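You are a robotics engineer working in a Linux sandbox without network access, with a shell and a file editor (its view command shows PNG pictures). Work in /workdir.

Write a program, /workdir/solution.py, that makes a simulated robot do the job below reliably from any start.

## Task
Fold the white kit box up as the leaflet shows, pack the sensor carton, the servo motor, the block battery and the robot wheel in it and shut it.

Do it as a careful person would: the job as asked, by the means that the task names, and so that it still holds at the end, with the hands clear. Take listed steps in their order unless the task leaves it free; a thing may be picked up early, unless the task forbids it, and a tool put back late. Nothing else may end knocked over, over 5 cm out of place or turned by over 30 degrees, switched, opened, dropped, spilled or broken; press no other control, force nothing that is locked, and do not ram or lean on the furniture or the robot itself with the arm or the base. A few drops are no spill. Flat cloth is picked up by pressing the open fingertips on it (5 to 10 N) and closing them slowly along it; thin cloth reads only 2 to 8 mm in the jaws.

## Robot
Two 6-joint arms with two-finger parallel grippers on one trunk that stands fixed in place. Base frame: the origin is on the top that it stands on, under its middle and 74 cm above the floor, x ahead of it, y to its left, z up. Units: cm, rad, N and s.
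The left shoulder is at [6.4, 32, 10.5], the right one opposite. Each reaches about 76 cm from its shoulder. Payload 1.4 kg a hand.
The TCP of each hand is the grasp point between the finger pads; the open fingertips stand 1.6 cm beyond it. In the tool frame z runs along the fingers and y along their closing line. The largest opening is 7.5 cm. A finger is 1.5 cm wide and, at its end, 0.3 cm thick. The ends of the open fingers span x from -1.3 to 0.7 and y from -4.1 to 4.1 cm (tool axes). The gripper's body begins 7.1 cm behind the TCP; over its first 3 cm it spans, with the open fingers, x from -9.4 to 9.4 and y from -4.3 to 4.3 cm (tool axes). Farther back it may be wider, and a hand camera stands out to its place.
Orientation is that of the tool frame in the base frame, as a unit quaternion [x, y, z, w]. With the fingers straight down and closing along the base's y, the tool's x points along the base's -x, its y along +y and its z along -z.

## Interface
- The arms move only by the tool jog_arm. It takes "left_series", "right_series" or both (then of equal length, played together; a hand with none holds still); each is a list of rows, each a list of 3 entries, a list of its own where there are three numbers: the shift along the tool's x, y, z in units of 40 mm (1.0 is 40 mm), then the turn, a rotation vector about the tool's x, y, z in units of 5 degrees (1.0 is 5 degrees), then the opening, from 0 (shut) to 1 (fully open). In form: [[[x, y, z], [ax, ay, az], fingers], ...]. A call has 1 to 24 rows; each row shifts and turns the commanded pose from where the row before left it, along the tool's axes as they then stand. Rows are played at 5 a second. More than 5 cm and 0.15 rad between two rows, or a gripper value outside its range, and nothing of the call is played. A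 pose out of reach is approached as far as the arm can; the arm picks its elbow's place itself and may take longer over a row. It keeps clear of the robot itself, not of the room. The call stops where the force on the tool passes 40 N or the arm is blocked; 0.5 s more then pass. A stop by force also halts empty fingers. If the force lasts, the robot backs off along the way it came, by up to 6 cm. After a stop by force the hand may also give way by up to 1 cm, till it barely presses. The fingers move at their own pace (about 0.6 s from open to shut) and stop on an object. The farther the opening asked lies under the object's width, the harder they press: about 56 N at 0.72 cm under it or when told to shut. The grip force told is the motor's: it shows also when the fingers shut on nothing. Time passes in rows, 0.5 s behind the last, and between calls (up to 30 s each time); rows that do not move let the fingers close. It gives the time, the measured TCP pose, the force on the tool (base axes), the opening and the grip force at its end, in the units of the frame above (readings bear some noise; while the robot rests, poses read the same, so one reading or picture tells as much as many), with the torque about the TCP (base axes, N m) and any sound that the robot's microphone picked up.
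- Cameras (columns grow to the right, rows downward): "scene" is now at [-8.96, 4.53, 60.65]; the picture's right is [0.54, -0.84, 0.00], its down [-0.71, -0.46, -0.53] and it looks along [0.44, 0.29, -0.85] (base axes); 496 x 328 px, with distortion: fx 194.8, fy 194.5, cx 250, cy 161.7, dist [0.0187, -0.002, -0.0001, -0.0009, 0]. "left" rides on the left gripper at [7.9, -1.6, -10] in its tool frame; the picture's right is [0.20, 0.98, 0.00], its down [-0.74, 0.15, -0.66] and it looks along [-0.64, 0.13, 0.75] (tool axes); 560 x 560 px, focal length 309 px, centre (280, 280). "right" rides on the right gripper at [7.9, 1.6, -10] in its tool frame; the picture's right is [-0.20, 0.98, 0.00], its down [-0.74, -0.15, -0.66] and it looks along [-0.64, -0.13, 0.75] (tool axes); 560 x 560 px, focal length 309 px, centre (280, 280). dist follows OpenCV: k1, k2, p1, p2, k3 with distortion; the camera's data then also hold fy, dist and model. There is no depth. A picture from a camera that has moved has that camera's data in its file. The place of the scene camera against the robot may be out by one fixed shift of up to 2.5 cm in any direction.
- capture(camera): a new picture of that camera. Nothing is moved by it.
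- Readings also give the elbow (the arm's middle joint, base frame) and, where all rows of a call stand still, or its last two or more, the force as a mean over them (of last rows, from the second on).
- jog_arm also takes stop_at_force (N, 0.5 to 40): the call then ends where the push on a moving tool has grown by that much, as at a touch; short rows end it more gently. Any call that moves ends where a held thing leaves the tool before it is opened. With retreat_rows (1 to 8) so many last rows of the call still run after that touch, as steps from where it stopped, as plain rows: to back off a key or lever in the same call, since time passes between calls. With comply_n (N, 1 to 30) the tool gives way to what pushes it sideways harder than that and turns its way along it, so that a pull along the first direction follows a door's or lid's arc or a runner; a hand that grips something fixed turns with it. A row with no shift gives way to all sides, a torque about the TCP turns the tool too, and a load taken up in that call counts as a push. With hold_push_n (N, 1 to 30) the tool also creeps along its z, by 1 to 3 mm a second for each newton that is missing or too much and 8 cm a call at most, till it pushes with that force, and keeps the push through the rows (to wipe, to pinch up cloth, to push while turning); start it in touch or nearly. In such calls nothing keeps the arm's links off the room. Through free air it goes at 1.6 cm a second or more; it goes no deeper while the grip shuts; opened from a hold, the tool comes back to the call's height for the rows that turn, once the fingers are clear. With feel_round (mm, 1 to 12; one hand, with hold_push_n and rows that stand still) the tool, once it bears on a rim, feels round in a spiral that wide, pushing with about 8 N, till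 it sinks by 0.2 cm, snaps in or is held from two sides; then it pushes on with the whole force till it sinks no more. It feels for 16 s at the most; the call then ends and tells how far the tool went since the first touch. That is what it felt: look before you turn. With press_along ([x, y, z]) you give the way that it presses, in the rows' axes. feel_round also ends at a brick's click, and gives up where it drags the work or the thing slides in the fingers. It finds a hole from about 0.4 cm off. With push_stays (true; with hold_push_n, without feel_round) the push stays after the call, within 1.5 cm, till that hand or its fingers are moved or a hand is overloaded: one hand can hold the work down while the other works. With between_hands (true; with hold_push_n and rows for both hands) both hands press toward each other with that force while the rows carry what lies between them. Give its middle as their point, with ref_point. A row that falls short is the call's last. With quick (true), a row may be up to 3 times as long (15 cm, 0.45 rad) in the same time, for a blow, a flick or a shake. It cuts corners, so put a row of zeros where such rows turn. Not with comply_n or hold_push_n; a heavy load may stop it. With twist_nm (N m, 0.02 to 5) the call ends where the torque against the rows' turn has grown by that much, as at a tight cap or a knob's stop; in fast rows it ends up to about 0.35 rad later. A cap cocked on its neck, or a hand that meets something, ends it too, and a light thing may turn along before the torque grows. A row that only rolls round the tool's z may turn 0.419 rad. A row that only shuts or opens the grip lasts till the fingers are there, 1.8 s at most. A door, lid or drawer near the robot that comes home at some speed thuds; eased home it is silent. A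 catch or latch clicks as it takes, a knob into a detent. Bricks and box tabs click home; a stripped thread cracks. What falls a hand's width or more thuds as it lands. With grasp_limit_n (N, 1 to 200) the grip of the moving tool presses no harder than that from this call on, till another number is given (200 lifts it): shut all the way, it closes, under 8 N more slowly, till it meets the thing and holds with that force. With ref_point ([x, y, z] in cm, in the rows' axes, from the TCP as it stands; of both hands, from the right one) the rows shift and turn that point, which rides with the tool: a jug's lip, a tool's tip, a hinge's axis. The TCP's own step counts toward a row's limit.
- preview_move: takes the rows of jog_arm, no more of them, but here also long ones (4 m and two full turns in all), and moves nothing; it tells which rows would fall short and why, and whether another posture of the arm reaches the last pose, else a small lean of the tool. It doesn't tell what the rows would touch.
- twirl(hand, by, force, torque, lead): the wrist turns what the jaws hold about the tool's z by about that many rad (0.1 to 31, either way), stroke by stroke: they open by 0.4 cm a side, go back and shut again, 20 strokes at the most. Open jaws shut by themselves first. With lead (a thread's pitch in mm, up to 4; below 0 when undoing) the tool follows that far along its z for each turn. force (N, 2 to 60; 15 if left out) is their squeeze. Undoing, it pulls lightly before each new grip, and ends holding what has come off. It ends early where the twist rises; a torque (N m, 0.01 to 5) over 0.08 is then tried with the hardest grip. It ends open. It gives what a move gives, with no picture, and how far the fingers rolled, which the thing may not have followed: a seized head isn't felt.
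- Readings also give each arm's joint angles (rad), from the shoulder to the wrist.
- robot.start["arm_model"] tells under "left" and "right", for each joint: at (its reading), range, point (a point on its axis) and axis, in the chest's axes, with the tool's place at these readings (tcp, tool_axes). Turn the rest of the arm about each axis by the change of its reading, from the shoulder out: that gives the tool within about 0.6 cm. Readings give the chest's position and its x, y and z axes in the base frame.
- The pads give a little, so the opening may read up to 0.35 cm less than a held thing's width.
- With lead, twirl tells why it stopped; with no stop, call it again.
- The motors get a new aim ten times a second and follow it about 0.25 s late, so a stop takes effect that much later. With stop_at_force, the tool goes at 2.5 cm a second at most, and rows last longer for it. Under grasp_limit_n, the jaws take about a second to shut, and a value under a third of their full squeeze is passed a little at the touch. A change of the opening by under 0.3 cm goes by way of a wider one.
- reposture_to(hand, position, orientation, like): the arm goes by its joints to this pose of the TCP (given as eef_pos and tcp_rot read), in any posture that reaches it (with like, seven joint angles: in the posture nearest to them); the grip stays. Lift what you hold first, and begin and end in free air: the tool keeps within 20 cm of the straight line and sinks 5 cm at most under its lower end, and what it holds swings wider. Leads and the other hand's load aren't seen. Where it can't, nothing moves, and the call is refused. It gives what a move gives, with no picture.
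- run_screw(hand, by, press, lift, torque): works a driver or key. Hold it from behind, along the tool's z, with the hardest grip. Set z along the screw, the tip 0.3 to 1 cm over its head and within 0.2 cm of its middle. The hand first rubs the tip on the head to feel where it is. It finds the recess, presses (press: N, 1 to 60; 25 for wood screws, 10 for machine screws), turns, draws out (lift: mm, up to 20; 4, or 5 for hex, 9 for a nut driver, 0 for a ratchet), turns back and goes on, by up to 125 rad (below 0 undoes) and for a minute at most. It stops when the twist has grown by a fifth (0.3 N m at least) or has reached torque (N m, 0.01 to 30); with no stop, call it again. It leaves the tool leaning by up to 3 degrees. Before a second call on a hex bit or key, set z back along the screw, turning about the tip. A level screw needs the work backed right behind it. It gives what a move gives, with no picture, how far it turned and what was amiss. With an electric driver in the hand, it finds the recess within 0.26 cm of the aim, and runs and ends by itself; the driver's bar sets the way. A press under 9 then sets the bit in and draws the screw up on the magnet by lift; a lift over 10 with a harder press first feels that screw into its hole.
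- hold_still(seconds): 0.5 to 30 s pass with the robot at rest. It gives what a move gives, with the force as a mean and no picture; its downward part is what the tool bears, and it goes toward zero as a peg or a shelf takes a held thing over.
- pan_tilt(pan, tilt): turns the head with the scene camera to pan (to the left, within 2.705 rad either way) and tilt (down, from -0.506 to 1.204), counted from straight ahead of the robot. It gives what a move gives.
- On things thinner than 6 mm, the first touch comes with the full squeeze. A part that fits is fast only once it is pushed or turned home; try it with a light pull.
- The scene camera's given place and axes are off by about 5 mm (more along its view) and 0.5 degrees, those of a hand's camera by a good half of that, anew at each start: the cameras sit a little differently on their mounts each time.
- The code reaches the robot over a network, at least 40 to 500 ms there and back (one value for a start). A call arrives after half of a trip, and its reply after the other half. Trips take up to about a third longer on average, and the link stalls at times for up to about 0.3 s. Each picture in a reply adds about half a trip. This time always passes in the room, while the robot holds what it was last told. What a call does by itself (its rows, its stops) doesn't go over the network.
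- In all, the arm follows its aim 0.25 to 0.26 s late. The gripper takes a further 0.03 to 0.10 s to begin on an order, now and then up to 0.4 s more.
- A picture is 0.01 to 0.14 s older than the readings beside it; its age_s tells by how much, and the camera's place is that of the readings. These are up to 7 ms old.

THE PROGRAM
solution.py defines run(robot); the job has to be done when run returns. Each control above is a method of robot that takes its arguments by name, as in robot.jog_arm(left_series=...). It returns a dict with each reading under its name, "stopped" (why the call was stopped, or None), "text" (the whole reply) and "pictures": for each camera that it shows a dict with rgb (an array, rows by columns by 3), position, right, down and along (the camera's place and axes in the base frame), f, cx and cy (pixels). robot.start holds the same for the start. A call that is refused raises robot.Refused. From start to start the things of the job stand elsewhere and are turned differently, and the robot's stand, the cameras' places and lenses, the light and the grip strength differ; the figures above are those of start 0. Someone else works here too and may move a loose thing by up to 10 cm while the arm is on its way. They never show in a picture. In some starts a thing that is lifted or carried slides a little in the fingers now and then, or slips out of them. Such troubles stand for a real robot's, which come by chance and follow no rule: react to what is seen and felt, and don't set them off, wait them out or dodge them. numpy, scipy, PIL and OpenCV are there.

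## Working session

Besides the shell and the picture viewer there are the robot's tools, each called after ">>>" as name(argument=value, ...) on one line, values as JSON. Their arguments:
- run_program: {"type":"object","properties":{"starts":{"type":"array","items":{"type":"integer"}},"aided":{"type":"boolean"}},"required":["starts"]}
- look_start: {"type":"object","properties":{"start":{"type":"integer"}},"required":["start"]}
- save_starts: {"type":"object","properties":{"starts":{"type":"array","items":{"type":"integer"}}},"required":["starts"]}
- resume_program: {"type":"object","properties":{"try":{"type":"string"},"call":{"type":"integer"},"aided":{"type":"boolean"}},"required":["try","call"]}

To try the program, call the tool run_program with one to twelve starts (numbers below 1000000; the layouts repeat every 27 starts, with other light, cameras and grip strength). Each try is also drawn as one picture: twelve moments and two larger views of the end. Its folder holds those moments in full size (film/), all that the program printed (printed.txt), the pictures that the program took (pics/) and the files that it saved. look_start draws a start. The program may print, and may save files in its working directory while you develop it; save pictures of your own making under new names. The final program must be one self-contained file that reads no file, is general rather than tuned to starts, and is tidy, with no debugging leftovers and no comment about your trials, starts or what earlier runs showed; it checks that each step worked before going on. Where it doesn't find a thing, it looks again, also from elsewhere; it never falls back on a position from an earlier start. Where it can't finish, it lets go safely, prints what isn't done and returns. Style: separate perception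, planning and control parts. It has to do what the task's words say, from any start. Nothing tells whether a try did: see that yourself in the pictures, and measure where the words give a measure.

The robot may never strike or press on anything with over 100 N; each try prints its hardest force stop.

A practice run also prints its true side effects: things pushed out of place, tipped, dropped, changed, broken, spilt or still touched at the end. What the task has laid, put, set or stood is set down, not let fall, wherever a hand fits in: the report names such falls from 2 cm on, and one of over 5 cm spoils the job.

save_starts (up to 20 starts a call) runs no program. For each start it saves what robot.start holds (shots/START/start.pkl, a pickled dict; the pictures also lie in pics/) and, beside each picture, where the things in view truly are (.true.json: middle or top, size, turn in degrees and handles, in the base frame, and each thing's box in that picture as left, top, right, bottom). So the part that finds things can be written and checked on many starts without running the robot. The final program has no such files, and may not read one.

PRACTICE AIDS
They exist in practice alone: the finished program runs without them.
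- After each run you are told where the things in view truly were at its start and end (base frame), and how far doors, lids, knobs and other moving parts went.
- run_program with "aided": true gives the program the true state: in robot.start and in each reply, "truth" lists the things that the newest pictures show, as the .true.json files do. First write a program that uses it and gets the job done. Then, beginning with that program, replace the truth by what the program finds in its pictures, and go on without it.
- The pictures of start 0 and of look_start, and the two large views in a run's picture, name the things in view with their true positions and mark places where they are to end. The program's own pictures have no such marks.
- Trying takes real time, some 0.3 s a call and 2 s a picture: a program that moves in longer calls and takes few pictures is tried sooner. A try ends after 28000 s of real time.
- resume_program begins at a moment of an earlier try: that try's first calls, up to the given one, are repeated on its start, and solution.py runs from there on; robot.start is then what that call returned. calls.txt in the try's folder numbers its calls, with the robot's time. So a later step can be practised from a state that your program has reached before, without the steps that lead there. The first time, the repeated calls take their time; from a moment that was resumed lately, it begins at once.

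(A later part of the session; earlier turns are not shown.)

```bash
cd /workdir; cat src/d_control.py dev/harness.py src/c_zplanner.py
```

```text
# ======================================================================================================
# Control
# ======================================================================================================

class Blocked(Exception):
    pass


class Arms:
    """Drives both arms to true poses, making up for the give and the friction of their joints."""

    def __init__(self, robot, estimate):
        self.robot, self.estimate, self.reading, self.sounds = robot, estimate, robot.start, []
        self.aim = {hand: self.joints(hand) for hand in HANDS}
        self.goal = dict(self.aim)
        self.lead = {hand: np.zeros(6) for hand in HANDS}
        self.opening = {hand: min(self.width(hand), FULL_OPENING) for hand in HANDS}
        self.grip_limit = {hand: 200 for hand in HANDS}

    def read_pose(self, hand):
        return np.array(self.reading[hand + '_eef_pos']), Rotation.from_quat(self.reading[hand + '_tcp_rot']).as_matrix()

    def joints(self, hand):
        return inverse(hand, *self.read_pose(hand))[0]

    def width(self, hand):
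        return float(self.reading[hand + '_gripper_width'])

    def pose(self, hand):
        return self.estimate.true_pose(hand, self.joints(hand))

    def push(self, hand, at):
        """The force that the hand exerts at a place, give or take the joints' friction."""
        J = jacobian(hand, self.joints(hand), at)[:3] / 100
        weights = 1 / (JOINT_LAG * JOINT_STIFFNESS)
        torques = (self.aim[hand] - self.joints(hand)) * JOINT_STIFFNESS
        return np.linalg.lstsq(J.T * weights[:, None], torques * weights, rcond=None)[0]

    def aims_for(self, hand, stops):
        aims = []
        for stop in stops:
            q = self.estimate.joints_for(hand, stop.tcp, stop.axes)
            self.lead[hand] = np.clip(self.lead[hand] + 3 * (q - self.goal[hand]), -JOINT_LAG, JOINT_LAG)
            self.goal[hand] = q
            load = jacobian(hand, q, stop.place)[:3].T @ stop.force / 100
            aims.append((q + self.lead[hand] + load / JOINT_STIFFNESS, stop.opening))
        return aims

    def follow(self, paths, grip_limit=None):
        """Plays a path of stops, five a second, for one hand or for both together."""
        self.play({hand: self.aims_for(hand, stops) for hand, stops in paths.items()}, grip_limit)

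    def travel(self, hand, waypoints, opening):
        """Goes through free air by way of these joint angles."""
        self.lead[hand] = np.clip(3 * (waypoints[-1] - ([self.goal[hand]] + waypoints)[-2]), -JOINT_LAG, JOINT_LAG)
        self.goal[hand] = waypoints[-1]
        self.play({hand: [(q, opening) for q in waypoints[:-1] + [waypoints[-1] + self.lead[hand]]]})

    def settle(self, hand, tolerance=0.12):
        """Works off what the joints' friction has left between the hand and its last stop."""
        for _ in range(3):
            error = self.goal[hand] - self.joints(hand)
            each = jacobian(hand, self.goal[hand], forward(hand, self.goal[hand])[0])[:3] * error
            if np.linalg.norm(each.sum(1)) < tolerance:
                return
            pulling = self.aim[hand] - self.joints(hand)
            lead = np.where(pulling * error > 0, np.clip(pulling, -1.5 * JOINT_LAG, 1.5 * JOINT_LAG), 0)
            lead = np.sign(error) * np.maximum(abs(lead), JOINT_LAG)
            self.lead[hand] = np.where(np.linalg.norm(each, axis=0) > tolerance / 3, lead, self.aim[hand] - self.goal[hand])
            self.play({hand: [(self.goal[hand] + self.lead[hand], self.opening[hand])]})

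    def rows_for(self, hand, aims):
        poses = [forward(hand, q) for q in [self.aim[hand]] + [q for q, _ in aims]]
        return [[((b - a) @ R / 4).tolist(), (to_rotvec(R.T @ S) / np.radians(5)).tolist(), float(np.clip(opening / FULL_OPENING, 0, 1))]
                for (a, R), (b, S), (_, opening) in zip(poses, poses[1:], aims)]

    def play(self, aims, grip_limit=None):
        count = max(map(len, aims.values()))
        last, fine = dict(self.aim), {hand: [] for hand in aims}
        for i in range(count):
            step = {hand: path[min(i, len(path) - 1)] for hand, path in aims.items()}
            n = max(rows_needed(hand, last[hand], q) for hand, (q, _) in step.items())
            for hand, (q, opening) in step.items():
                fine[hand] += [(last[hand] + (q - last[hand]) * (k + 1) / n, opening) for k in range(n)]
                last[hand] = q
        for i in range(0, max(map(len, fine.values())), 24):
            part = {hand: path[i:i + 24] for hand, path in fine.items()}
            options = {hand + '_series': self.rows_for(hand, path) for hand, path in part.items()}
            if grip_limit is not None:
                options['grasp_limit_n'] = grip_limit
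            self.reading = self.robot.jog_arm(**options)
            self.sounds += [str(value) for key, value in self.reading.items() if 'sound' in key]
            trouble = None
            for hand, path in part.items():
                self.aim[hand], self.opening[hand] = path[-1]
                short = [key for key in self.reading if key.startswith(hand) and 'out of reach' in key]
                if self.reading['stopped'] or short:
                    self.aim[hand] = self.goal[hand] = self.joints(hand)
                    trouble = self.reading['stopped'] or short[0]
            if trouble:
                raise Blocked(trouble)

    def wait(self, seconds):
        self.reading = self.robot.hold_still(seconds=seconds)


def rows_needed(hand, a, b):
    for n in itertools.count(1):
        p, R = forward(hand, np.linspace(a, b, n + 1))
        cosines = (np.einsum('nij,nij->n', R[1:], R[:-1]) - 1) / 2
        if np.linalg.norm(np.diff(p, axis=0), axis=1).max() < 4.5 and cosines.min() > np.cos(0.145):
            return n


# ---------------------------------------------------------------- development harness
import pickle, time
np.set_printoptions(precision=2, suppress=True, linewidth=170)
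RESUME = None
SHORT = {'bottom': 'b', 'front wall': 'FW', 'wall top': 'WT', 'inner wall': 'IW', 'back wall': 'BW', 'lid': 'LID', 'flap': 'FL'}
TRUE = {'front wall': 'front wall', 'wall top': 'wall top', 'inner wall': 'inner wall', 'back wall': 'back wall', 'lid': 'lid', 'flap': 'lid flap'}
for s_, n_ in ((1, 'right'), (-1, 'left')):
    for k_, t_, a_ in (('side', 'side', 'S'), ('front ear', 'front ear', 'fe'), ('back ear', 'back ear', 'be'), ('wing', 'lid wing', 'W')):
        TRUE[k_, s_] = n_ + ' ' + t_; SHORT[k_, s_] = a_ + '+-'[s_ < 0]

class Rec:
    def __init__(self, robot):
        self.r = robot; self.start = robot.start; self.Refused = robot.Refused; self.log = [('start', {}, dict(robot.start))]; self.states = {}
    def __getattr__(self, n):
        def f(**k):
            out = getattr(self.r, n)(**k); self.log.append((n, k, dict(out)))
            for key in out:
                if 'out of reach' in key or 'sound' in key: print('  !', key, out[key])
            return out
        return f

class Dev(Job):
    CHEAT = True; CONTACTS = 0; VIEW = (20, 25, (0, 0, 3), 44); SHOW = ()
    def __init__(self, robot, sim=None):
        Job.__init__(self, robot); self.sim = sim; self.E = self.estimate; self.mem = {}; self.ims = []; self.shown = {}; self.seen = {}; self.choice = None
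        if RESUME:
            st = pickle.loads(bytes.fromhex(RESUME)); vars(self.E).update(st['E']); vars(self.arms).update(st['arms']); self.mem = st['mem']
            self.holding = {h: Stop(**v) for h, v in st.get('holding', {}).items()}
        if 'solids' in self.mem: pass
        elif not sim or hasattr(sim, 'truth'):
            self.mem['solids'] = {}
            for n, t in (sim.truth if sim else self.things()).items():
                if n in ('kit tray', 'kit box leaflet'):
                    a, b = t['size'][:2]; R = turn(Z, np.radians(t['yaw'])); c = np.array([*t['centre'][:2], 0])
                    self.mem['solids'][n] = [c + R @ [i * a / 2, j * b / 2 * (1 if z == 0 or n == 'kit tray' else .1), z] for i in (1, -1) for j in (1, -1) for z in (0, 2.4 if n == 'kit tray' else 26.5)]
        self.room.solids = {n: Solid(c) for n, c in self.mem.get('solids', {}).items()}
        self.room.walls = np.array([[0, -1, 45.]]); self.room.table_edges = np.array([[-1, 0, 47.]])
        if RESUME: pass
        elif sim: self.look('left')
        else:
            b = self.things()['white kit box']; self.E.place_box([*b['centre'][:2], np.radians(b['yaw'] - 90)], .5, .02)
    def mark(self, name):
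        if self.sim: return
        self.robot.states[name] = (len(self.robot.log) - 1, pickle.dumps(dict(E={k: v for k, v in vars(self.E).items() if k != 'last_fit'}, mem=self.mem,
            holding={h: vars(s) for h, s in self.holding.items()}, arms={k: v for k, v in vars(self.arms).items() if k not in ('robot', 'estimate', 'reading')})))
    def things(self): return {t['name'].replace('white kit box ', ''): t for t in self.robot.log[-1][2].get('truth', [])}
    def true_angles(self):
        if self.sim: A = self.sim.angles(); return {k: A[v] for k, v in TRUE.items()}
        T = self.things(); self.seen.update({k: T[v]['now'] for k, v in TRUE.items() if v in T}); return self.seen
    def look(self, hand):
        if self.sim:
            o, B = self.sim.true_box(); self.E.place_box([*o[:2], np.arctan2(B[1, 0], B[0, 0])], .1, .01); self.E.angles.update(self.true_angles())
            self.E.angle_spread = {k: 0.7 for k in HINGES}; return True
        before = {k: v for k, v in vars(self.E).items() if k != 'last_fit'}; before = pickle.dumps(before)
        ok = Job.look(self, hand); f = self.E.last_fit; T = self.true_angles()
        self.robot.states.setdefault('looks', []).append((len(self.robot.log) - 1, hand, before, dict(T)))
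        off = ' '.join('%s%.0f~%.0f(%.0f)' % (SHORT[k], self.angles[k], self.E.angle_spread[k], a) for k, a in T.items() if abs(a - self.angles[k]) > 2.5)
        if off or not ok: print('  look', hand[0], ok, f and (int(f['matched'].sum()), len(f['matched'])), off)
        if self.CHEAT: self.E.angles.update(T)
        return ok
    STEP = 0
    def follow(self, hand, stops, grip_limit=None):
        if not self.STEP or len(stops) < 14 or grip_limit: return Job.follow(self, hand, stops, grip_limit)
        for i in range(0, len(stops), self.STEP): Job.follow(self, hand, stops[i:i + self.STEP]); self.note('step', hand)
    def tip(self, hand, finger=0):
        p, R = self.arms.pose(hand); return (p + R @ fingertip(finger, self.arms.width(hand)) - self.E.origin) @ self.E.heading
    def note(self, tag, hand=None):
        out = '%-7s t%.0f ' % (tag, self.arms.reading['time'])
        if tag == 'ready' and self.choice:
            out += '[%.1f %s %s] ' % (self.choice[0], self.choice[1][0], ' '.join(str(np.round(o, 1)[:2] if isinstance(o, np.ndarray) else SHORT.get(o, o)) for o in self.choice[2]))
            for h, s in self.holding.items(): out += 'hold %s lean %.0f ' % (s.place[:2], np.degrees(np.arccos(-s.axes[2, 2])))
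        elif hand:
            t = self.tip(hand); out += '%s F%s w%.2f ' % (t.round(1), (self.arms.push(hand, self.E.origin + self.E.heading @ t) @ self.E.heading).round(0), self.arms.width(hand))
        if tag in ('touch', 'lifted'): out += '%s %s g%.0f ' % (self.tip(hand, 1).round(1), self.tip(hand, -1).round(1), self.arms.reading[hand + '_gripper_force'])
        A = dict(self.true_angles()); out += ' '.join('%s%.0f' % (SHORT[k] + '=', a) for k, a in A.items() if abs(a - self.shown.get(k, 0)) > 1.4)
        self.shown.update({k: a for k, a in A.items() if abs(a - self.shown.get(k, 0)) > 1.4})
        if self.sim:
            o, B = self.sim.true_box(); m = (o - self.E.origin) @ self.E.heading; a = np.degrees(to_rotvec(B @ self.E.heading.T))
            if np.abs(m).max() > .15 or np.abs(a).max() > 1: out += ' box %s %s' % (m.round(1), a.round(0))
            if self.sim.hits: out += ' HITS %s' % self.sim.hits; self.sim.hits = {}
            if self.CONTACTS: out += ' | ' + ', '.join('%s/%s %.0f' % (a, b, f) for (a, b), f in self.sim.contacts().items() if f > self.CONTACTS and 'table' not in a + b and 'bottom' not in a + b).replace('right', 'r').replace('left', 'l').replace('finger', 'f')
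            if tag in self.SHOW: self.ims.append(self.sim.render(*self.VIEW, label=tag))
        elif 'white kit box' in self.things():
            b = self.things()['white kit box']; b = (b['centre'], b['yaw'], b['tilt'])
            if b != self.shown.get('box'): out += ' box %s %s t%s' % b; self.shown['box'] = b
        print(out)
    def calibrate(self, hand, count=6):
        rng = np.random.default_rng(1); q = rng.uniform([-1.4, -.6, .9, -.3, .6, -1.9], [1.5, 1., 2.5, 1.45, 2.5, 1.9], (120000, 6)); p, R = forward(hand, q)
        eye = p + R @ CAMERA_PLACE[hand]; t = np.einsum('nij,ni->nj', R @ CAMERA_AXES[hand], self.E.origin - eye)
        ok = (p[:, 2] > 6) & (p[:, 2] < 14) & (R[:, 2, 2] < -.6) & (p[:, 0] > 8) & (p[:, 0] < 38) & (t[:, 2] > 5) & (abs(t[:, 0] / t[:, 2]) < .3) & (abs(t[:, 1] / t[:, 2] + .4) < .2) & (np.linalg.norm(t, axis=1) < 32)
        q, eye = q[ok][:400], eye[ok][:400]; ok = self.room.clearance(hand, q, 7.5, self.balls(OTHER[hand]), []) > 2.9; q, eye = q[ok][:150], eye[ok][:150]; H = [self.E.observation(hand, a, b) for a, b in zip(q, eye)]; P = self.E.covariance; N = np.diag(self.E.PICTURE_SPREAD ** 2) * 2
        T = np.vstack([self.E.observation(hand, a, forward(hand, a)[0])[:3] for a in q]); T = T.T @ T; chosen = []
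        for _ in range(count):
            after = [P - P @ h.T @ np.linalg.solve(h @ P @ h.T + N, h @ P) for h in H]; i = int(np.argmin([(T * a).sum() for a in after])); P = after[i]; chosen.append(q[i])
        greys = []
        for a in sorted(chosen, key=lambda a: a[5]):
            self.go_to(hand, a, 7.5); self.look(hand); greys.append(self.view.rgb.mean(2).astype(np.float32))
        v = View(self.robot.log[-1][2]['pictures'][hand]); e = camera_seat_error(np.percentile(greys, 70, axis=0).astype(np.float32), v, *self.arms.read_pose(hand)); print('seat', e)
        if e is not None: self.E.camera_seat[hand] = e

def run(robot):
    rec = Rec(robot)
    try: main(Dev(rec))
    finally:
        pickle.dump(rec.log, open('log.pkl', 'wb')); pickle.dump(rec.states, open('states.pkl', 'wb'))

def why(d, task, top=3):
    out = []; P = d.planner; panels = raised_panels([task.still])
    for cost, option, stops in task.paths:
        tcp, axes, opening, force = (np.array([getattr(s, k) for s in stops]) for k in ('tcp', 'axes', 'opening', 'force'))
        for hand in HANDS:
            q, m = P.reach(hand, tcp, axes, force); c, r = arm_balls(hand, q, opening); k = BLADE_BALLS
            g = [m, d.room.fixed_clearance(c[0, :, k:], r[k:]), body_clearance(hand, c, r).min(0), d.room.box_clearance(c[0, :, task.touching:], r[task.touching:], panels)]
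            out.append((round(min(x.min() for x in g), 1), hand, option, [(round(float(x.min()), 1), int(x.argmin())) for x in g], len(stops), q[0, m.argmin()]))
    for o in sorted(out, key=lambda o: -o[0])[:top]: print(*o)


class Planner:
    """Chooses the hand and the way to do a fold, and where the other hand holds the box down meanwhile."""

    ENOUGH, LEAST, MOST_LAG = 1.5, 0.3, 12.0

    def __init__(self, estimate, room):
        self.estimate, self.room, self.rng = estimate, room, np.random.default_rng(0)

    def reach(self, hand, tcp, axes, force):
        """For tool poses in the box frame: the joints' true angles, their aims under the load, and their margin."""
        heading = self.estimate.heading
        tcp, axes = self.estimate.origin + tcp @ heading.T, heading @ axes
        (q, margin), read = inverse(hand, tcp, axes), self.estimate.joints_for(hand, tcp, axes)
        points, joint_axes, _, _ = arm_chain(hand, q)
        torques = np.stack([(np.cross(a, tcp - c) * (force @ heading.T)).sum(-1) for c, a in zip(points, joint_axes)], -1)
        give = torques / 100 / JOINT_STIFFNESS
        slack = np.min([read - JOINT_MIN, JOINT_MAX - read, read + give - JOINT_MIN, JOINT_MAX - read - give], (0, -1))
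        lag = np.linalg.norm(forward(hand, q + give)[0] - tcp, axis=-1)
        return np.stack([q, read + give]), np.min([10 * margin + 0.5, 10 * slack, self.MOST_LAG - lag], 0)

    def space(self, hand, q, opening, panels, skip):
        """The room that the arm has at these angles and aims, and the balls that it then fills."""
        centres, radii = arm_balls(hand, q, opening)
        return np.min([self.room.fixed_clearance(centres[0, :, BLADE_BALLS:], radii[BLADE_BALLS:]),
                       body_clearance(hand, centres, radii).min(0),
                       self.room.box_clearance(centres[0, :, skip:], radii[skip:], panels)], 0), centres, radii

    def ways(self, task, hands):
        """The ways in which a hand can follow one of a task's paths, best first: worth, hand, option, balls."""
        paths = task.paths
        stops, ends = [stop for *_, path in paths for stop in path], np.cumsum([len(path) for *_, path in paths])
        tcp, axes, opening, force = (np.array([getattr(stop, key) for stop in stops]) for key in ('tcp', 'axes', 'opening', 'force'))
        panels, found = raised_panels([task.still]), []
        for hand in hands:
            q, margin = self.reach(hand, tcp, axes, force)
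            for (cost, option, _), a, b in zip(paths, np.r_[0, ends], ends):
                if margin[a:b].min() > self.LEAST:
                    gaps, centres, radii = self.space(hand, q[:, a:b], opening[a:b], panels, task.touching)
                    safety = min(margin[a:b].min(), gaps.min(), self.ENOUGH)
                    if safety > self.LEAST:
                        found.append((safety - cost, hand, option, (np.vstack(centres[:, ::2]), radii)))
        return sorted(found, key=lambda way: -way[0])

    def holds(self, hand, task):
        """All ways for a hand to hold the box down for a task, best first: worth, places, axes, points and balls."""
        places, axes, points, cost = (np.concatenate(parts) for parts in zip(*map(hold_options, task.hold_on)))
        tcp, on_wall = places - np.einsum('nij,nj->ni', axes, points), places[0, 2] > 1
        q, margin = self.reach(hand, tcp, axes, -task.hold_force * Z)
        margin = np.minimum(margin, self.reach(hand, tcp + (1.5 if on_wall else 6) * Z, axes, 0 * Z)[1])
        ok = np.flatnonzero((margin > self.LEAST) & (self.room.table_margin(self.estimate.origin + places @ self.estimate.heading.T) > 2.5))
        gaps, centres, radii = self.space(hand, q[:, ok], 0.0, raised_panels(task.states, LID_PARTS if on_wall else PANELS), 0)
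        safety = np.min([margin[ok], gaps, centres[0, :, TIP_BALLS:BLADE_BALLS, 2].min(1) - 0.7], 0)
        worth = np.minimum(safety, self.ENOUGH) - cost[ok] - 0.03 * np.linalg.norm(places[ok] - task.near, axis=1)
        order = [i for i in np.argsort(-worth) if safety[i] > self.LEAST]
        balls = np.concatenate(centres[:, order, BLADE_BALLS:-4], 1), np.tile(radii[BLADE_BALLS:-4], 2)
        return worth[order], places[ok][order], axes[ok][order], points[ok][order], balls

    def with_holder(self, ways, task):
        """The best of these ways together with a place for the other hand."""
        best, holds = (-np.inf, None), {}
        for worth, hand, option, (centres, radii) in ways:
            if OTHER[hand] not in holds:
                holds[OTHER[hand]] = self.holds(OTHER[hand], task)
            value, places, axes, points, (held, sizes) = holds[OTHER[hand]]
            swept = centres[:, BLADE_BALLS:-4].reshape(-1, 3), np.tile(radii[BLADE_BALLS:-4], len(centres))
            hopeful = np.flatnonzero(worth + value > best[0] + 0.05)
            thick, heavy = swept[1] > 3, sizes > 3
            coarse = mutual_clearance((held[hopeful][:, heavy], sizes[heavy]), (swept[0][thick][::3], swept[1][thick][::3]))
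            for chunk in np.array_split(hopeful[coarse > 1.3], max(1, (coarse > 1.3).sum() // 30)):
                if not len(chunk) or worth + value[chunk[0]] < best[0] + 0.05:
                    break
                gap = mutual_clearance((held[chunk], sizes), swept) - 1.3
                total = np.where(gap > 0, worth + value[chunk] + np.minimum(gap / 1.5 - self.ENOUGH, 0), -np.inf)
                i = chunk[total.argmax()]
                if total.max() > best[0]:
                    best = total.max(), (hand, option, Stop(places[i], axes[i], 0.0, points[i], -task.hold_force * Z))
        return best

    def choose(self, task, hands=HANDS):
        """The worth of the best way to do a task, and that way: hand, option and the other hand's hold."""
        if any(self.room.table_margin(self.estimate.origin + self.estimate.heading @ point) < 1.5 for point in task.backed):
            return -np.inf, None
        ways = self.ways(task, hands)
        if task.hold_on:
            return self.with_holder(ways, task)
        return (ways[0][0], (*ways[0][1:3], None)) if ways else (-np.inf, None)

    def outlooks(self, hand, focus, distances, other, count=3000):
        """Random free postures in which a hand's camera has this point in view above the fingers."""
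        rng = np.random.default_rng(self.rng.integers(1 << 30))
        R = turn(Z, rng.uniform(0, 2 * np.pi, count)) @ turn(Y, rng.uniform(0, 1, count) + np.pi) @ turn(Z, rng.uniform(0, 2 * np.pi, count))
        ray = unit(np.c_[rng.uniform(-0.45, 0.45, count), rng.uniform(-0.55, -0.3, count), np.ones(count)]) @ CAMERA_AXES[hand].T
        p = focus - np.einsum('nij,nj->ni', R, CAMERA_PLACE[hand] + rng.uniform(*distances, (count, 1)) * ray)
        q = self.estimate.joints_for(hand, p, R)
        steep = np.einsum('nj,nj->n', R[:, 2], ray) < -0.65
        ok = np.flatnonzero((inverse(hand, p, R)[1] > 0.05) & (np.minimum(q - JOINT_MIN, JOINT_MAX - q).min(1) > 0.1) & steep)
        ok = ok[self.room.clearance(hand, q[ok], 4.0, other, raised_panels([self.estimate.angles])) > 2.5]
        return q[ok], p[ok], R[ok]

    def viewpoint(self, hand, hinges, now, other):
        """A posture, not far from the present one, from which the box and these hinges show well."""
        placed, estimate = fold(self.estimate.angles), self.estimate
        focus = np.mean([PANELS[name].outline.mean(0) @ placed[name][0][:, :2].T + placed[name][1] for name in hinges] or [-3 * X], 0)
        q, p, R = self.outlooks(hand, estimate.origin + estimate.heading @ (0.75 * focus), (22, 30), other)
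        effort = np.linalg.norm((q - now) * [1.5, 1.5, 1.2, 1, 1, 0.5], axis=1)
        costs = {}
        for i in np.argsort(effort)[:120:4]:
            view = View.planned(hand, p[i], R[i])
            hide_own_hand(view, p[i], R[i], 0.0)
            view.hide_balls(*other)
            doubt, points = estimate.doubt_after(view, hand, q[i], hinges)
            costs[i] = doubt + 300 / (points + 1) + effort[i] / 4
        return q[min(costs, key=costs.get)] if costs else None

    def worth_at(self, pose, tasks):
        """How well each of these tasks goes with the box at this pose, up to the first that does not go."""
        estimate = copy.copy(self.estimate)
        estimate.x = np.r_[estimate.x[:36], pose]
        planner, worths = copy.copy(self), []
        planner.estimate, planner.room = estimate, copy.copy(self.room)
        planner.room.estimate = estimate
        for task in tasks:
            worth = planner.choose(task)[0] - self.ENOUGH * bool(task.hold_on)
            if worth < task.least_worth:
                break
            worths.append(worth)
        return worths


class Moves:
    """The poses on the table to which the box can be slid from where it is, and the ways there."""

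    AXES = np.arange(12, 39, 2), np.arange(-34, 35, 2), np.radians(np.arange(0, 360, 10))
    SWEET_SPOT = np.array([26, 0])

    def __init__(self, estimate, room):
        self.room, self.now, self.poses = room, estimate.x[36:].copy(), np.stack(np.meshgrid(*self.AXES, indexing='ij'), -1).reshape(-1, 3)
        placed = fold(estimate.angles)
        rim = np.vstack([np.linspace(panel.outline, np.roll(panel.outline, 1, 0), 4)[1:].reshape(-1, 2) @ placed[name][0][:, :2].T + placed[name][1]
                         for name, panel in PANELS.items()])
        rim = rim[np.unique((rim / [2, 2, 6]).round(), axis=0, return_index=True)[1]]
        things, feet = (gaps.min(-1) for gaps in room.card_room(self.placed(rim)))
        self.footing = room.table_margin(self.placed(PANELS['bottom'].outline @ np.eye(2, 3))).min(-1)
        self.free = (things > 2) & (feet > 0.5) & (self.footing > 1)
        toll = 1 + 15 * np.maximum(2 - things, 0) + 2 * np.maximum(1.5 - feet, 0) + 2 * np.maximum(-1 - self.footing, 0)
        toll += np.maximum(np.hypot(self.poses[:, 0] - 24, self.poses[:, 1] / 2.2) - 9, 0) / 2
        index = np.arange(len(self.poses)).reshape([len(axis) for axis in self.AXES])
        links = []
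        for step in itertools.product((-1, 0, 1), repeat=3):
            a, b = index.ravel(), np.roll(index, step, (0, 1, 2)).ravel()
            length = self.apart(self.poses[a], self.poses[b])
            links.append(np.c_[length * (toll[a] + toll[b]) / 2, a, b][length < 5])
        cost, a, b = np.vstack(links).T
        self.cost, self.before = dijkstra(coo_matrix((cost, (a.astype(int), b.astype(int)))), return_predecessors=True,
                                          indices=self.apart(self.poses, self.now).argmin())

    @staticmethod
    def apart(a, b):
        return np.hypot(np.linalg.norm((a - b)[..., :2], axis=-1), 24 * np.sin((a - b)[..., 2] / 2))

    def placed(self, points):
        return points @ np.swapaxes(turn(Z, self.poses[:, 2]), 1, 2) + (self.poses * [1, 1, 0])[:, None]

    def promising(self, tasks):
        """Well spread poses, those first that bring the work between the arms at the least effort."""
        work = self.placed(np.mean([task.near for task in tasks], 0)[None])[:, 0, :2]
        facing = turn(Z, self.poses[:, 2]) @ np.mean([task.facing for task in tasks], 0)
        cost = np.linalg.norm((work - self.SWEET_SPOT) / [4, 8], axis=1) - 2 * facing[:, 0] + self.cost / 60
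        backed = [point for task in tasks for point in task.backed]
        cost[~self.free | (self.room.table_margin(self.placed(np.array([0 * X] + backed))).min(1) < 2.5)] = np.inf
        while np.isfinite(cost.min()):
            best = cost.argmin()
            yield best
            distance = self.apart(self.poses, self.poses[best])
            cost += np.where(distance < 3, np.inf, 1.5 * np.exp(-(distance / 7) ** 2))

    def way_to(self, goal):
        """The poses on the way to a goal, in the box's present frame."""
        nodes = [goal]
        while self.before[nodes[-1]] >= 0:
            nodes.append(self.before[nodes[-1]])
        way = np.vstack([self.now, self.poses[nodes[-2::-1] or [goal]]]) - self.now
        way[:, 2] = np.unwrap(way[:, 2])
        way[1:-1] = (way[:-2] + way[1:-1] + way[2:]) / 3
        return way[1:] @ turn(Z, self.now[2])
```

```bash
cd /workdir; cat src/a_geometry.py src/c_plan.py
```

```text
"""Folds the kit box, packs the four parts into it and shuts it.

Lengths are in cm, angles of hinges in degrees, other angles in rad. The box frame has u toward the
front wall, v to the left of that and z up, with its origin on the table under the middle of the bottom.
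"""
import copy
import functools
import itertools

import cv2
import numpy as np
from scipy.ndimage import map_coordinates
from scipy.sparse import coo_matrix
from scipy.sparse.csgraph import dijkstra
from scipy.spatial import ConvexHull
from scipy.spatial.transform import Rotation

# ======================================================================================================
# Models: the arms, the hands and the box
# ======================================================================================================

HANDS = ('left', 'right')
SIDE = {'left': 1, 'right': -1}
OTHER = {'left': 'right', 'right': 'left'}
X, Y, Z = np.eye(3)


def unit(v):
    v = np.asarray(v, float)
    return v / (np.linalg.norm(v, axis=-1, keepdims=True) + 1e-12)


def skew(v):
    return np.array([[0, -v[2], v[1]], [v[2], 0, -v[0]], [-v[1], v[0], 0]])


def turn(axis, angle):
    """Rotation matrices about a unit axis, for one angle or an array of them."""
    k, a = skew(axis), np.asarray(angle, float)[..., None, None]
    return np.eye(3) + np.sin(a) * k + (1 - np.cos(a)) * (k @ k)


def from_rotvec(w):
    return cv2.Rodrigues(np.array(w, float))[0]


def to_rotvec(R):
    return Rotation.from_matrix(R).as_rotvec()


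def frame(fingers, closing):
    """The tool's axes for these directions of the fingers and of their closing line."""
    z = unit(fingers)
    y = unit(np.asarray(closing, float) - z * (z @ closing))
    return np.array([skew(y) @ z, y, z]).T


JOINT_MIN = np.array([-2.583, -1.536, 0.035, -1.536, 0.035, -2.059])
JOINT_MAX = np.array([3.019, 2.059, 3.054, 1.536, 3.107, 2.059])
JOINT_STIFFNESS = np.array([80, 80, 80, 10.5, 10.5, 10.5])
JOINT_LAG = np.radians([0.28, 0.55, 0.5, 0.52, 0.52, 0.4])
UPPER_ARM, FOREARM, WRIST = 26.4, np.array([24.5, 0, 6.0]), 7.4
WRIST_TO_TCP = np.array([4.4, 0, 16.63])
FLANGE = turn(Y, np.pi / 2)
FULL_OPENING = 7.5
JAW_STEP = 0.33  # the least change of the opening that the jaws make directly
TIP_Z = 1.6
CAMERA_PLACE = {hand: np.array([7.9, -1.6 * s, -10]) for hand, s in SIDE.items()}
CAMERA_AXES = {hand: Rotation.from_matrix(np.array([[0.2 * s, 0.98, 0], [-0.74, 0.15 * s, -0.66], [-0.64, 0.13 * s, 0.75]]).T).as_matrix()
               for hand, s in SIDE.items()}


def shoulder(hand):
    return np.array([6.0, 30.0 * SIDE[hand], 10.5])


def arm_chain(hand, q):
    """Points on the six joint axes, these axes, and the TCP's position and axes."""
    s, q = -SIDE[hand], np.moveaxis(np.asarray(q, float), -1, 0)
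    base = turn(Z, s * q[0])
    upper = base @ turn(Y, q[1])
    fore = upper @ turn(Y, q[2] - np.pi / 2)
    link = fore @ turn(Y, q[3])
    wrist = link @ turn(Z, -s * (q[4] - np.pi / 2))
    R = wrist @ turn(X, s * q[5]) @ FLANGE
    points = [shoulder(hand) + 0 * base[..., 0], shoulder(hand) + 2 * base[..., 0]]
    points.append(points[-1] + UPPER_ARM * upper[..., 2])
    points.append(points[-1] + fore @ FOREARM)
    points += [points[-1] + WRIST * link[..., 0]] * 2
    axes = [s * base[..., 2], base[..., 1], base[..., 1], base[..., 1], -s * link[..., 2], s * wrist[..., 0]]
    return points, axes, points[-1] + R @ WRIST_TO_TCP, R


def forward(hand, q):
    return arm_chain(hand, q)[2:]


def inverse(hand, p, R):
    """Joint angles for TCP poses, and their margin to the nearest limit (negative: out of reach)."""
    s = -SIDE[hand]
    w = p - R @ WRIST_TO_TCP - shoulder(hand)
    azimuth = np.arctan2(w[..., 1], w[..., 0])
    M = turn(Z, -azimuth) @ R @ FLANGE.T
    yaw = np.arcsin(np.clip(M[..., 1, 0], -1, 1))
    pitch = (np.arctan2(-M[..., 2, 0], M[..., 0, 0]) + np.pi / 2) % (2 * np.pi) - np.pi / 2
    N = turn(Z, -yaw) @ turn(Y, -pitch) @ M
    out = np.hypot(w[..., 0], w[..., 1]) - 2 - WRIST * np.cos(pitch)
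    up = w[..., 2] + WRIST * np.sin(pitch)
    span, fore = np.hypot(out, up), np.linalg.norm(FOREARM)
    bend = np.arccos(np.clip((span ** 2 - UPPER_ARM ** 2 - fore ** 2) / (2 * UPPER_ARM * fore), -1, 1))
    lift = np.arctan2(out, up) - np.arctan2(fore * np.sin(bend), UPPER_ARM + fore * np.cos(bend))
    elbow = bend + np.arctan2(FOREARM[2], FOREARM[0])
    q = np.stack([s * azimuth, lift, elbow, pitch - lift - elbow + np.pi / 2, np.pi / 2 - s * yaw,
                  s * np.arctan2(N[..., 2, 1], N[..., 1, 1])], -1)
    margin = np.minimum(np.minimum(q - JOINT_MIN, JOINT_MAX - q).min(-1), (UPPER_ARM + fore - span) / 8)
    return q, margin


def jacobian(hand, q, at):
    """Motion (rows: shift, turn) of the tool at the place `at` for each joint (columns)."""
    points, axes, _, _ = arm_chain(hand, q)
    return np.array([np.r_[np.cross(a, at - p), a] for p, a in zip(points, axes)]).T


def fingertip(finger, opening):
    """The end of a finger (+1 or -1; 0 for the point between them) in the tool frame."""
    return np.array([0.1, finger * opening / 2, TIP_Z])


# Cross-sections of a finger from its tip back: z, x of the back edge, and its thickness.
FINGER_SECTIONS = ((1.6, -0.5, 0.22), (-1.45, -3.8, 0.62), (-3.3, -6.3, 1.45), (-4.4, -9.2, 1.9), (-7.1, -9.4, 2.7))
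FINGER_FRONT = 0.7


class Panel:
    """A rigid piece of the blank: its outline lying flat, its hinge and the edges that are cut."""

    def __init__(self, parent, pivot, axis, outline, cuts):
        self.parent, self.outline = parent, np.array(outline, float)
        self.pivot, self.axis = np.array([*pivot, CARD / 2]), np.array([*axis, 0.0])
        ends = np.roll(self.outline, -1, 0)
        normals = unit((ends - self.outline) @ [[0, -1], [1, 0]])
        self.normals = normals * np.sign(((self.outline - self.outline.mean(0)) * normals).sum(1))[:, None]
        self.cuts = [(self.outline[i], ends[i], self.normals[i]) for i in cuts]


CARD = 0.3
HALF_WIDTH, HALF_LENGTH, WALL = 8.15, 6.66, 4.69


def blank_panels():
    def both(half):
        return half + [(u, -v) for u, v in half[::-1]]

    panels = {
        'bottom': Panel(None, (0, 0), (0, 0), both([(6.66, 8.15), (-6.66, 8.15)]), ()),
        'front wall': Panel('bottom', (6.66, 0), (0, -1), both([(11.35, 8.27), (7.2, 8.27), (6.66, 8.15)]), (0, 4)),
        'wall top': Panel('front wall', (11.35, 0), (0, -1), both([(12.03, 7.85), (11.35, 7.88)]), ()),
        'inner wall': Panel('wall top', (12.03, 0), (0, -1), both([(16.4, 7.55), (12.03, 7.85)]), (0, 2)),
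        'back wall': Panel('bottom', (-6.66, 0), (0, 1), both([(-6.66, 8.14), (-11.38, 8.14)]), (0, 2)),
        'lid': Panel('back wall', (-11.38, 0), (0, 1), both([(-11.38, 7.72), (-23.63, 7.72)]), ()),
        'flap': Panel('lid', (-23.63, 0), (0, 1), both([(-23.63, 7.17), (-27.48, 6.08)]), (0, 1, 2)),
    }
    panels['inner wall'].cuts.append((np.array([16.4, -2.75]), np.array([16.4, 2.75]), X[:2]))
    for s in (1, -1):
        m = np.array([1, s])
        panels['side', s] = Panel('bottom', m * (0, 8.15), (s, 0),
                                  m * [(6.33, 8.15), (6.33, 12.84), (-6.33, 12.84), (-6.33, 8.15)], (1,))
        panels['front ear', s] = Panel(('side', s), m * (6.33, 10), (0, -1), m * [
            (6.33, 8.47), (12.24, 8.47), (12.24, 11.62), (10.25, 12.64), (6.33, 12.64)], range(4))
        panels['back ear', s] = Panel(('side', s), m * (-6.33, 10), (0, 1), m * [
            (-6.33, 8.48), (-11.78, 8.48), (-11.78, 11.62), (-9.78, 12.65), (-6.33, 12.65)], range(4))
        panels['wing', s] = Panel('lid', m * (-17, 7.72), (s, 0), m * [
            (-12.1, 7.72), (-12.2, 8.45), (-12.75, 9.25), (-13.6, 10.0), (-14.8, 10.8), (-16.35, 11.55),
            (-21.45, 11.53), (-22.85, 7.72)], range(7))
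        panels['inner wall'].cuts.append((m * (16.72, 2.9), m * (16.72, 6.05), X[:2]))
        panels['bottom'].cuts += [(m * (5.76, 2.58), m * (5.76, 6.32), X[:2]), (m * (6.24, 2.58), m * (6.24, 6.32), -X[:2])]
    return panels


PANELS = blank_panels()
HINGES = [name for name in PANELS if name != 'bottom']
WALLS = ('side', 1), ('side', -1)
FRONT_PARTS = 'front wall', 'wall top', 'inner wall'
LID_PARTS = 'back wall', 'lid', 'flap', ('wing', 1), ('wing', -1)


@functools.lru_cache(maxsize=4096)
def bent(name, angle):
    panel = PANELS[name]
    R = turn(panel.axis, np.radians(angle))
    return R, panel.pivot - R @ panel.pivot


def placement(name, angles):
    """The rotation and the shift that take a panel from the flat blank to its place in the box frame."""
    if name == 'bottom':
        return np.eye(3), np.zeros(3)
    (R, t), (S, u) = placement(PANELS[name].parent, angles), bent(name, float(angles.get(name, 0)))
    return R @ S, t + R @ u


def fold(angles):
    return {name: placement(name, angles) for name in PANELS}


# ======================================================================================================
# Planning
# ======================================================================================================

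class Stop:
    """One stop of a hand's path: a point of the tool, its place, the tool's axes and the opening.

    With a force, the arm is aimed so far beyond the place that the point presses with that force.
    """

    def __init__(self, place, axes, opening, point=None, force=(0, 0, 0)):
        self.place, self.axes, self.opening = np.array(place, float), axes, opening
        self.point = fingertip(0, 0) if point is None else point
        self.force = np.array(force, float)

    @property
    def tcp(self):
        return self.place - self.axes @ self.point

    def but(self, **changes):
        return Stop(**{**vars(self), **changes})

    def shifted(self, by):
        return self.but(place=self.place + by)

    def backed(self, by):
        return self.but(place=self.place - by * self.axes[:, 2], force=np.zeros(3))

    def seen_from(self, origin, heading):
        return self.but(place=origin + heading @ self.place, axes=heading @ self.axes, force=heading @ self.force)


def between(a, b, step=1.0, twist=0.1):
    """Stops along the straight way from a to b, without a."""
    start, w = a.tcp + a.axes @ b.point, to_rotvec(b.axes @ a.axes.T)
    n = int(np.ceil(max(np.linalg.norm(b.place - start) / step, np.linalg.norm(w) / twist,
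                        abs(b.opening - a.opening) / 2.5, np.linalg.norm(b.force - a.force) / 5, 1)))
    return [Stop(start + t * (b.place - start), from_rotvec(t * w) @ a.axes, a.opening + t * (b.opening - a.opening),
                 b.point, a.force + t * (b.force - a.force)) for t in np.arange(1, n + 1) / n]


def through(stops, step=1.0, twist=0.1):
    return [stop for a, b in zip(stops, stops[1:]) for stop in between(a, b, step, twist)]


# Balls that fill a finger (from its inner face), the hand and its camera: x, y, z, radius.
FINGER_BALLS = np.array([(0.1, 0.1, 1.1, 0.5), (0, 0.2, -0.7, 0.6), (-1.8, 0.2, -0.8, 0.6),
                         (-0.2, 0.5, -2.8, 0.9), (-2.4, 0.5, -2.8, 0.9), (-4.6, 0.5, -3.1, 0.9)] +
                        [(x, 1.3, -5.7, 1.5) for x in (-8.1, -5.6, -3.1, -0.6)])
HAND_BALLS = np.array([(x, y, -8.4, 2.0) for x in (-7.5, -4.4, -1.2) for y in (-2.8, 2.8)] +
                      [(-4.4, 0, -11.6, 3.8), (-4.4, 0, -16.6, 3.8), (0.5, 0, -12, 2), (4.2, 0.8, -12, 1.8), (8.3, 1.6, -10.7, 2.4)])
TIP_BALLS, BLADE_BALLS = 6, 12
MAST_RADIUS = 4.2


def arm_balls(hand, q, opening):
    """Centres and radii of balls that fill an arm; the fingertips come first."""
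    points, axes, p, R = arm_chain(hand, q)
    fingers = np.repeat(FINGER_BALLS, 2, 0)
    balls = np.vstack([fingers, HAND_BALLS * [1, -SIDE[hand], 1, 1]])
    local = np.broadcast_to(balls[:, :3], (*np.shape(opening), len(balls), 3)).copy()
    local[..., :len(fingers), 1] = (fingers[:, 1] + np.asarray(opening)[..., None] / 2) * np.resize([1, -1], len(fingers))
    links = [points[4] + 7.2 * SIDE[hand] * axes[4], (points[3] + points[4]) / 2]
    links += [points[3] + t * (points[2] - points[3]) for t in np.linspace(0, 1, 6)]
    links += [points[2] + t * (points[1] - points[2]) for t in np.linspace(0.2, 1, 5)]
    centres = np.concatenate([p[..., None, :] + local @ np.swapaxes(R, -1, -2), np.stack(links, -2)], -2)
    return centres, np.r_[balls[:, 3], 3.8, 4.4, 4.4, [3.8] * 10]


class Solid:
    """A convex body, given by its faces."""

    def __init__(self, corners):
        self.faces = np.unique(ConvexHull(corners).equations.round(4), axis=0)

    def distance(self, points):
        return functools.reduce(np.maximum, (points @ face[:3] + face[3] for face in self.faces))


def raised_panels(states, names=tuple(PANELS)):
    """The panels that stand off the table in any of these states of the box, each with its placement."""
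    found = {}
    for angles in states:
        for name in names:
            R, t = placement(name, angles)
            corners = PANELS[name].outline @ R[:, :2].T + t
            if corners[:, 2].max() > 0.35:
                found[name, corners.round(1).tobytes()] = PANELS[name], R, t, corners.min(0), corners.max(0)
    return list(found.values())


def card_clearance(centres, radii, panels, enough=3.0):
    """The least room between these panels and each set of balls in the box frame."""
    points, sizes = centres.reshape(-1, 3), np.broadcast_to(radii, centres.shape[:-1]).ravel()
    gaps = np.full(len(points), enough)
    low = np.flatnonzero(points[:, 2] - sizes < max([high[2] for *_, high in panels], default=0) + enough)
    points, sizes = points[low], sizes[low]
    for panel, R, t, lowest, highest in panels:
        near = np.flatnonzero(np.maximum(lowest - points, points - highest).max(1) < sizes + enough)
        local = (points[near] - t) @ R
        beside = (local[:, :2] @ panel.normals.T - (panel.outline * panel.normals).sum(1)).max(1, initial=0)
        gaps[low[near]] = np.minimum(gaps[low[near]], np.hypot(beside, local[:, 2] - CARD / 2) - CARD / 2 - sizes[near])
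    return gaps.reshape(centres.shape[:-1]).min(-1, initial=enough)


def body_clearance(hand, centres, radii):
    """Room toward the mast, the arm's own upper arm and its foot."""
    own = len(radii) - 11
    hand_balls, upper_arm = (centres[..., :own, :], radii[:own]), (centres[..., -4:, :], np.array([4, 4.5, 5.5, 7]))
    foot = np.hypot(np.linalg.norm(centres[..., :own, :2] - shoulder(hand)[:2], axis=-1), np.maximum(centres[..., :own, 2] - 8, 0))
    return np.min([(np.linalg.norm(centres[..., :2], axis=-1) - MAST_RADIUS - radii).min(-1),
                   mutual_clearance(hand_balls, upper_arm), (foot - radii[:own] - 6).min(-1)], 0)


def mutual_clearance(a, b):
    squares = (a[0] ** 2).sum(-1)[..., :, None] + (b[0] ** 2).sum(-1)[..., None, :] - 2 * a[0] @ np.swapaxes(b[0], -1, -2)
    return (np.sqrt(np.maximum(squares, 0)) - a[1][:, None] - b[1]).min((-1, -2))


class Room:
    """What the arms have to keep clear of."""

    def __init__(self, estimate):
        self.estimate, self.solids, self.walls, self.table_edges = estimate, {}, [], []

    def table_margin(self, points):
        return np.min([points[..., :2] @ edge[:2] + edge[2] for edge in self.table_edges] + [0 * points[..., 0] + 50], 0)

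    def card_room(self, points):
        """Room for card at these points toward the things that stand about, and toward the robot's feet."""
        things = [points[..., :2] @ wall[:2] + wall[2] for wall in self.walls] + [solid.distance(points) for solid in self.solids.values()]
        feet = [np.linalg.norm(points[..., :2] - foot[:2], axis=-1) - 5 for foot in (0 * X, shoulder('left'), shoulder('right'))]
        return np.min(things + [0 * points[..., 0] + 50], 0), np.min(feet, 0)

    def fixed_clearance(self, centres, radii):
        """Room toward the table, the walls and the things that stand about."""
        gaps = [centres[..., 2] - CARD] + [centres[..., :2] @ wall[:2] + wall[2] for wall in self.walls]
        return (np.min(gaps + [solid.distance(centres) for solid in self.solids.values()], 0) - radii).min(-1)

    def box_clearance(self, centres, radii, panels):
        return card_clearance((centres - self.estimate.origin) @ self.estimate.heading, radii, panels)

    def clearance(self, hand, q, opening, other, panels):
        balls = arm_balls(hand, q, opening)
        return np.min([self.fixed_clearance(*balls), body_clearance(hand, *balls) + 1, self.box_clearance(*balls, panels),
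                       mutual_clearance(balls, other) - 0.5], 0)

    def route(self, hand, start, goal, opening, other, margin=2.0):
        """Joint angles by way of which an arm gets from start to goal through free air, or None."""
        rng, scale = np.random.default_rng(0), np.array([30, 30, 25, 20, 17, 10])
        clearance = functools.partial(self.clearance, hand, opening=opening, other=other, panels=raised_panels([self.estimate.angles]))
        ends = clearance(np.array([start, goal]))

        def free(a, b):
            q = np.linspace(a, b, int(np.linalg.norm((b - a) * scale) / 1.5) + 2)
            needed = np.minimum(margin, np.min([gap - 0.3 + 0.1 * np.linalg.norm((q - end) * scale, axis=1)
                                                for gap, end in zip(ends, (start, goal))], 0))
            return (clearance(q) >= needed).all()

        if free(start, goal):
            return [goal]
        for count, spread in ((120, 0.3), (400, 0.6)):
            q = start + rng.uniform(-0.1, 1.1, (count, 1)) * (goal - start) + rng.normal(0, spread, (count, 6)) - [0, 0.15, 0.15, 0, 0, 0]
            lifted = [inverse(hand, p + way * d, R)[0] for p, R in (forward(hand, start), forward(hand, goal))
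                      for way in (Z, -R[:, 2]) for d in (3, 7)]
            q = np.clip(np.vstack([lifted, q]), JOINT_MIN + 0.06, JOINT_MAX - 0.06)
            q = np.vstack([start, goal, q[clearance(q) > margin]])
            lengths = np.linalg.norm((q[:, None] - q) * scale, axis=-1) + 3
            checked = set()
            for _ in range(250):
                cost, before = dijkstra(lengths ** 1.1, indices=0, return_predecessors=True)
                if np.isinf(cost[1]):
                    break
                path = [1]
                while path[-1]:
                    path.append(before[path[-1]])
                for a, b in zip(path, path[1:]):
                    if (a, b) not in checked and not free(q[a], q[b]):
                        lengths[a, b] = lengths[b, a] = 0
                        break
                    checked.add((a, b))
                else:
                    return [q[i] for i in path[-2::-1]]
        return None
```

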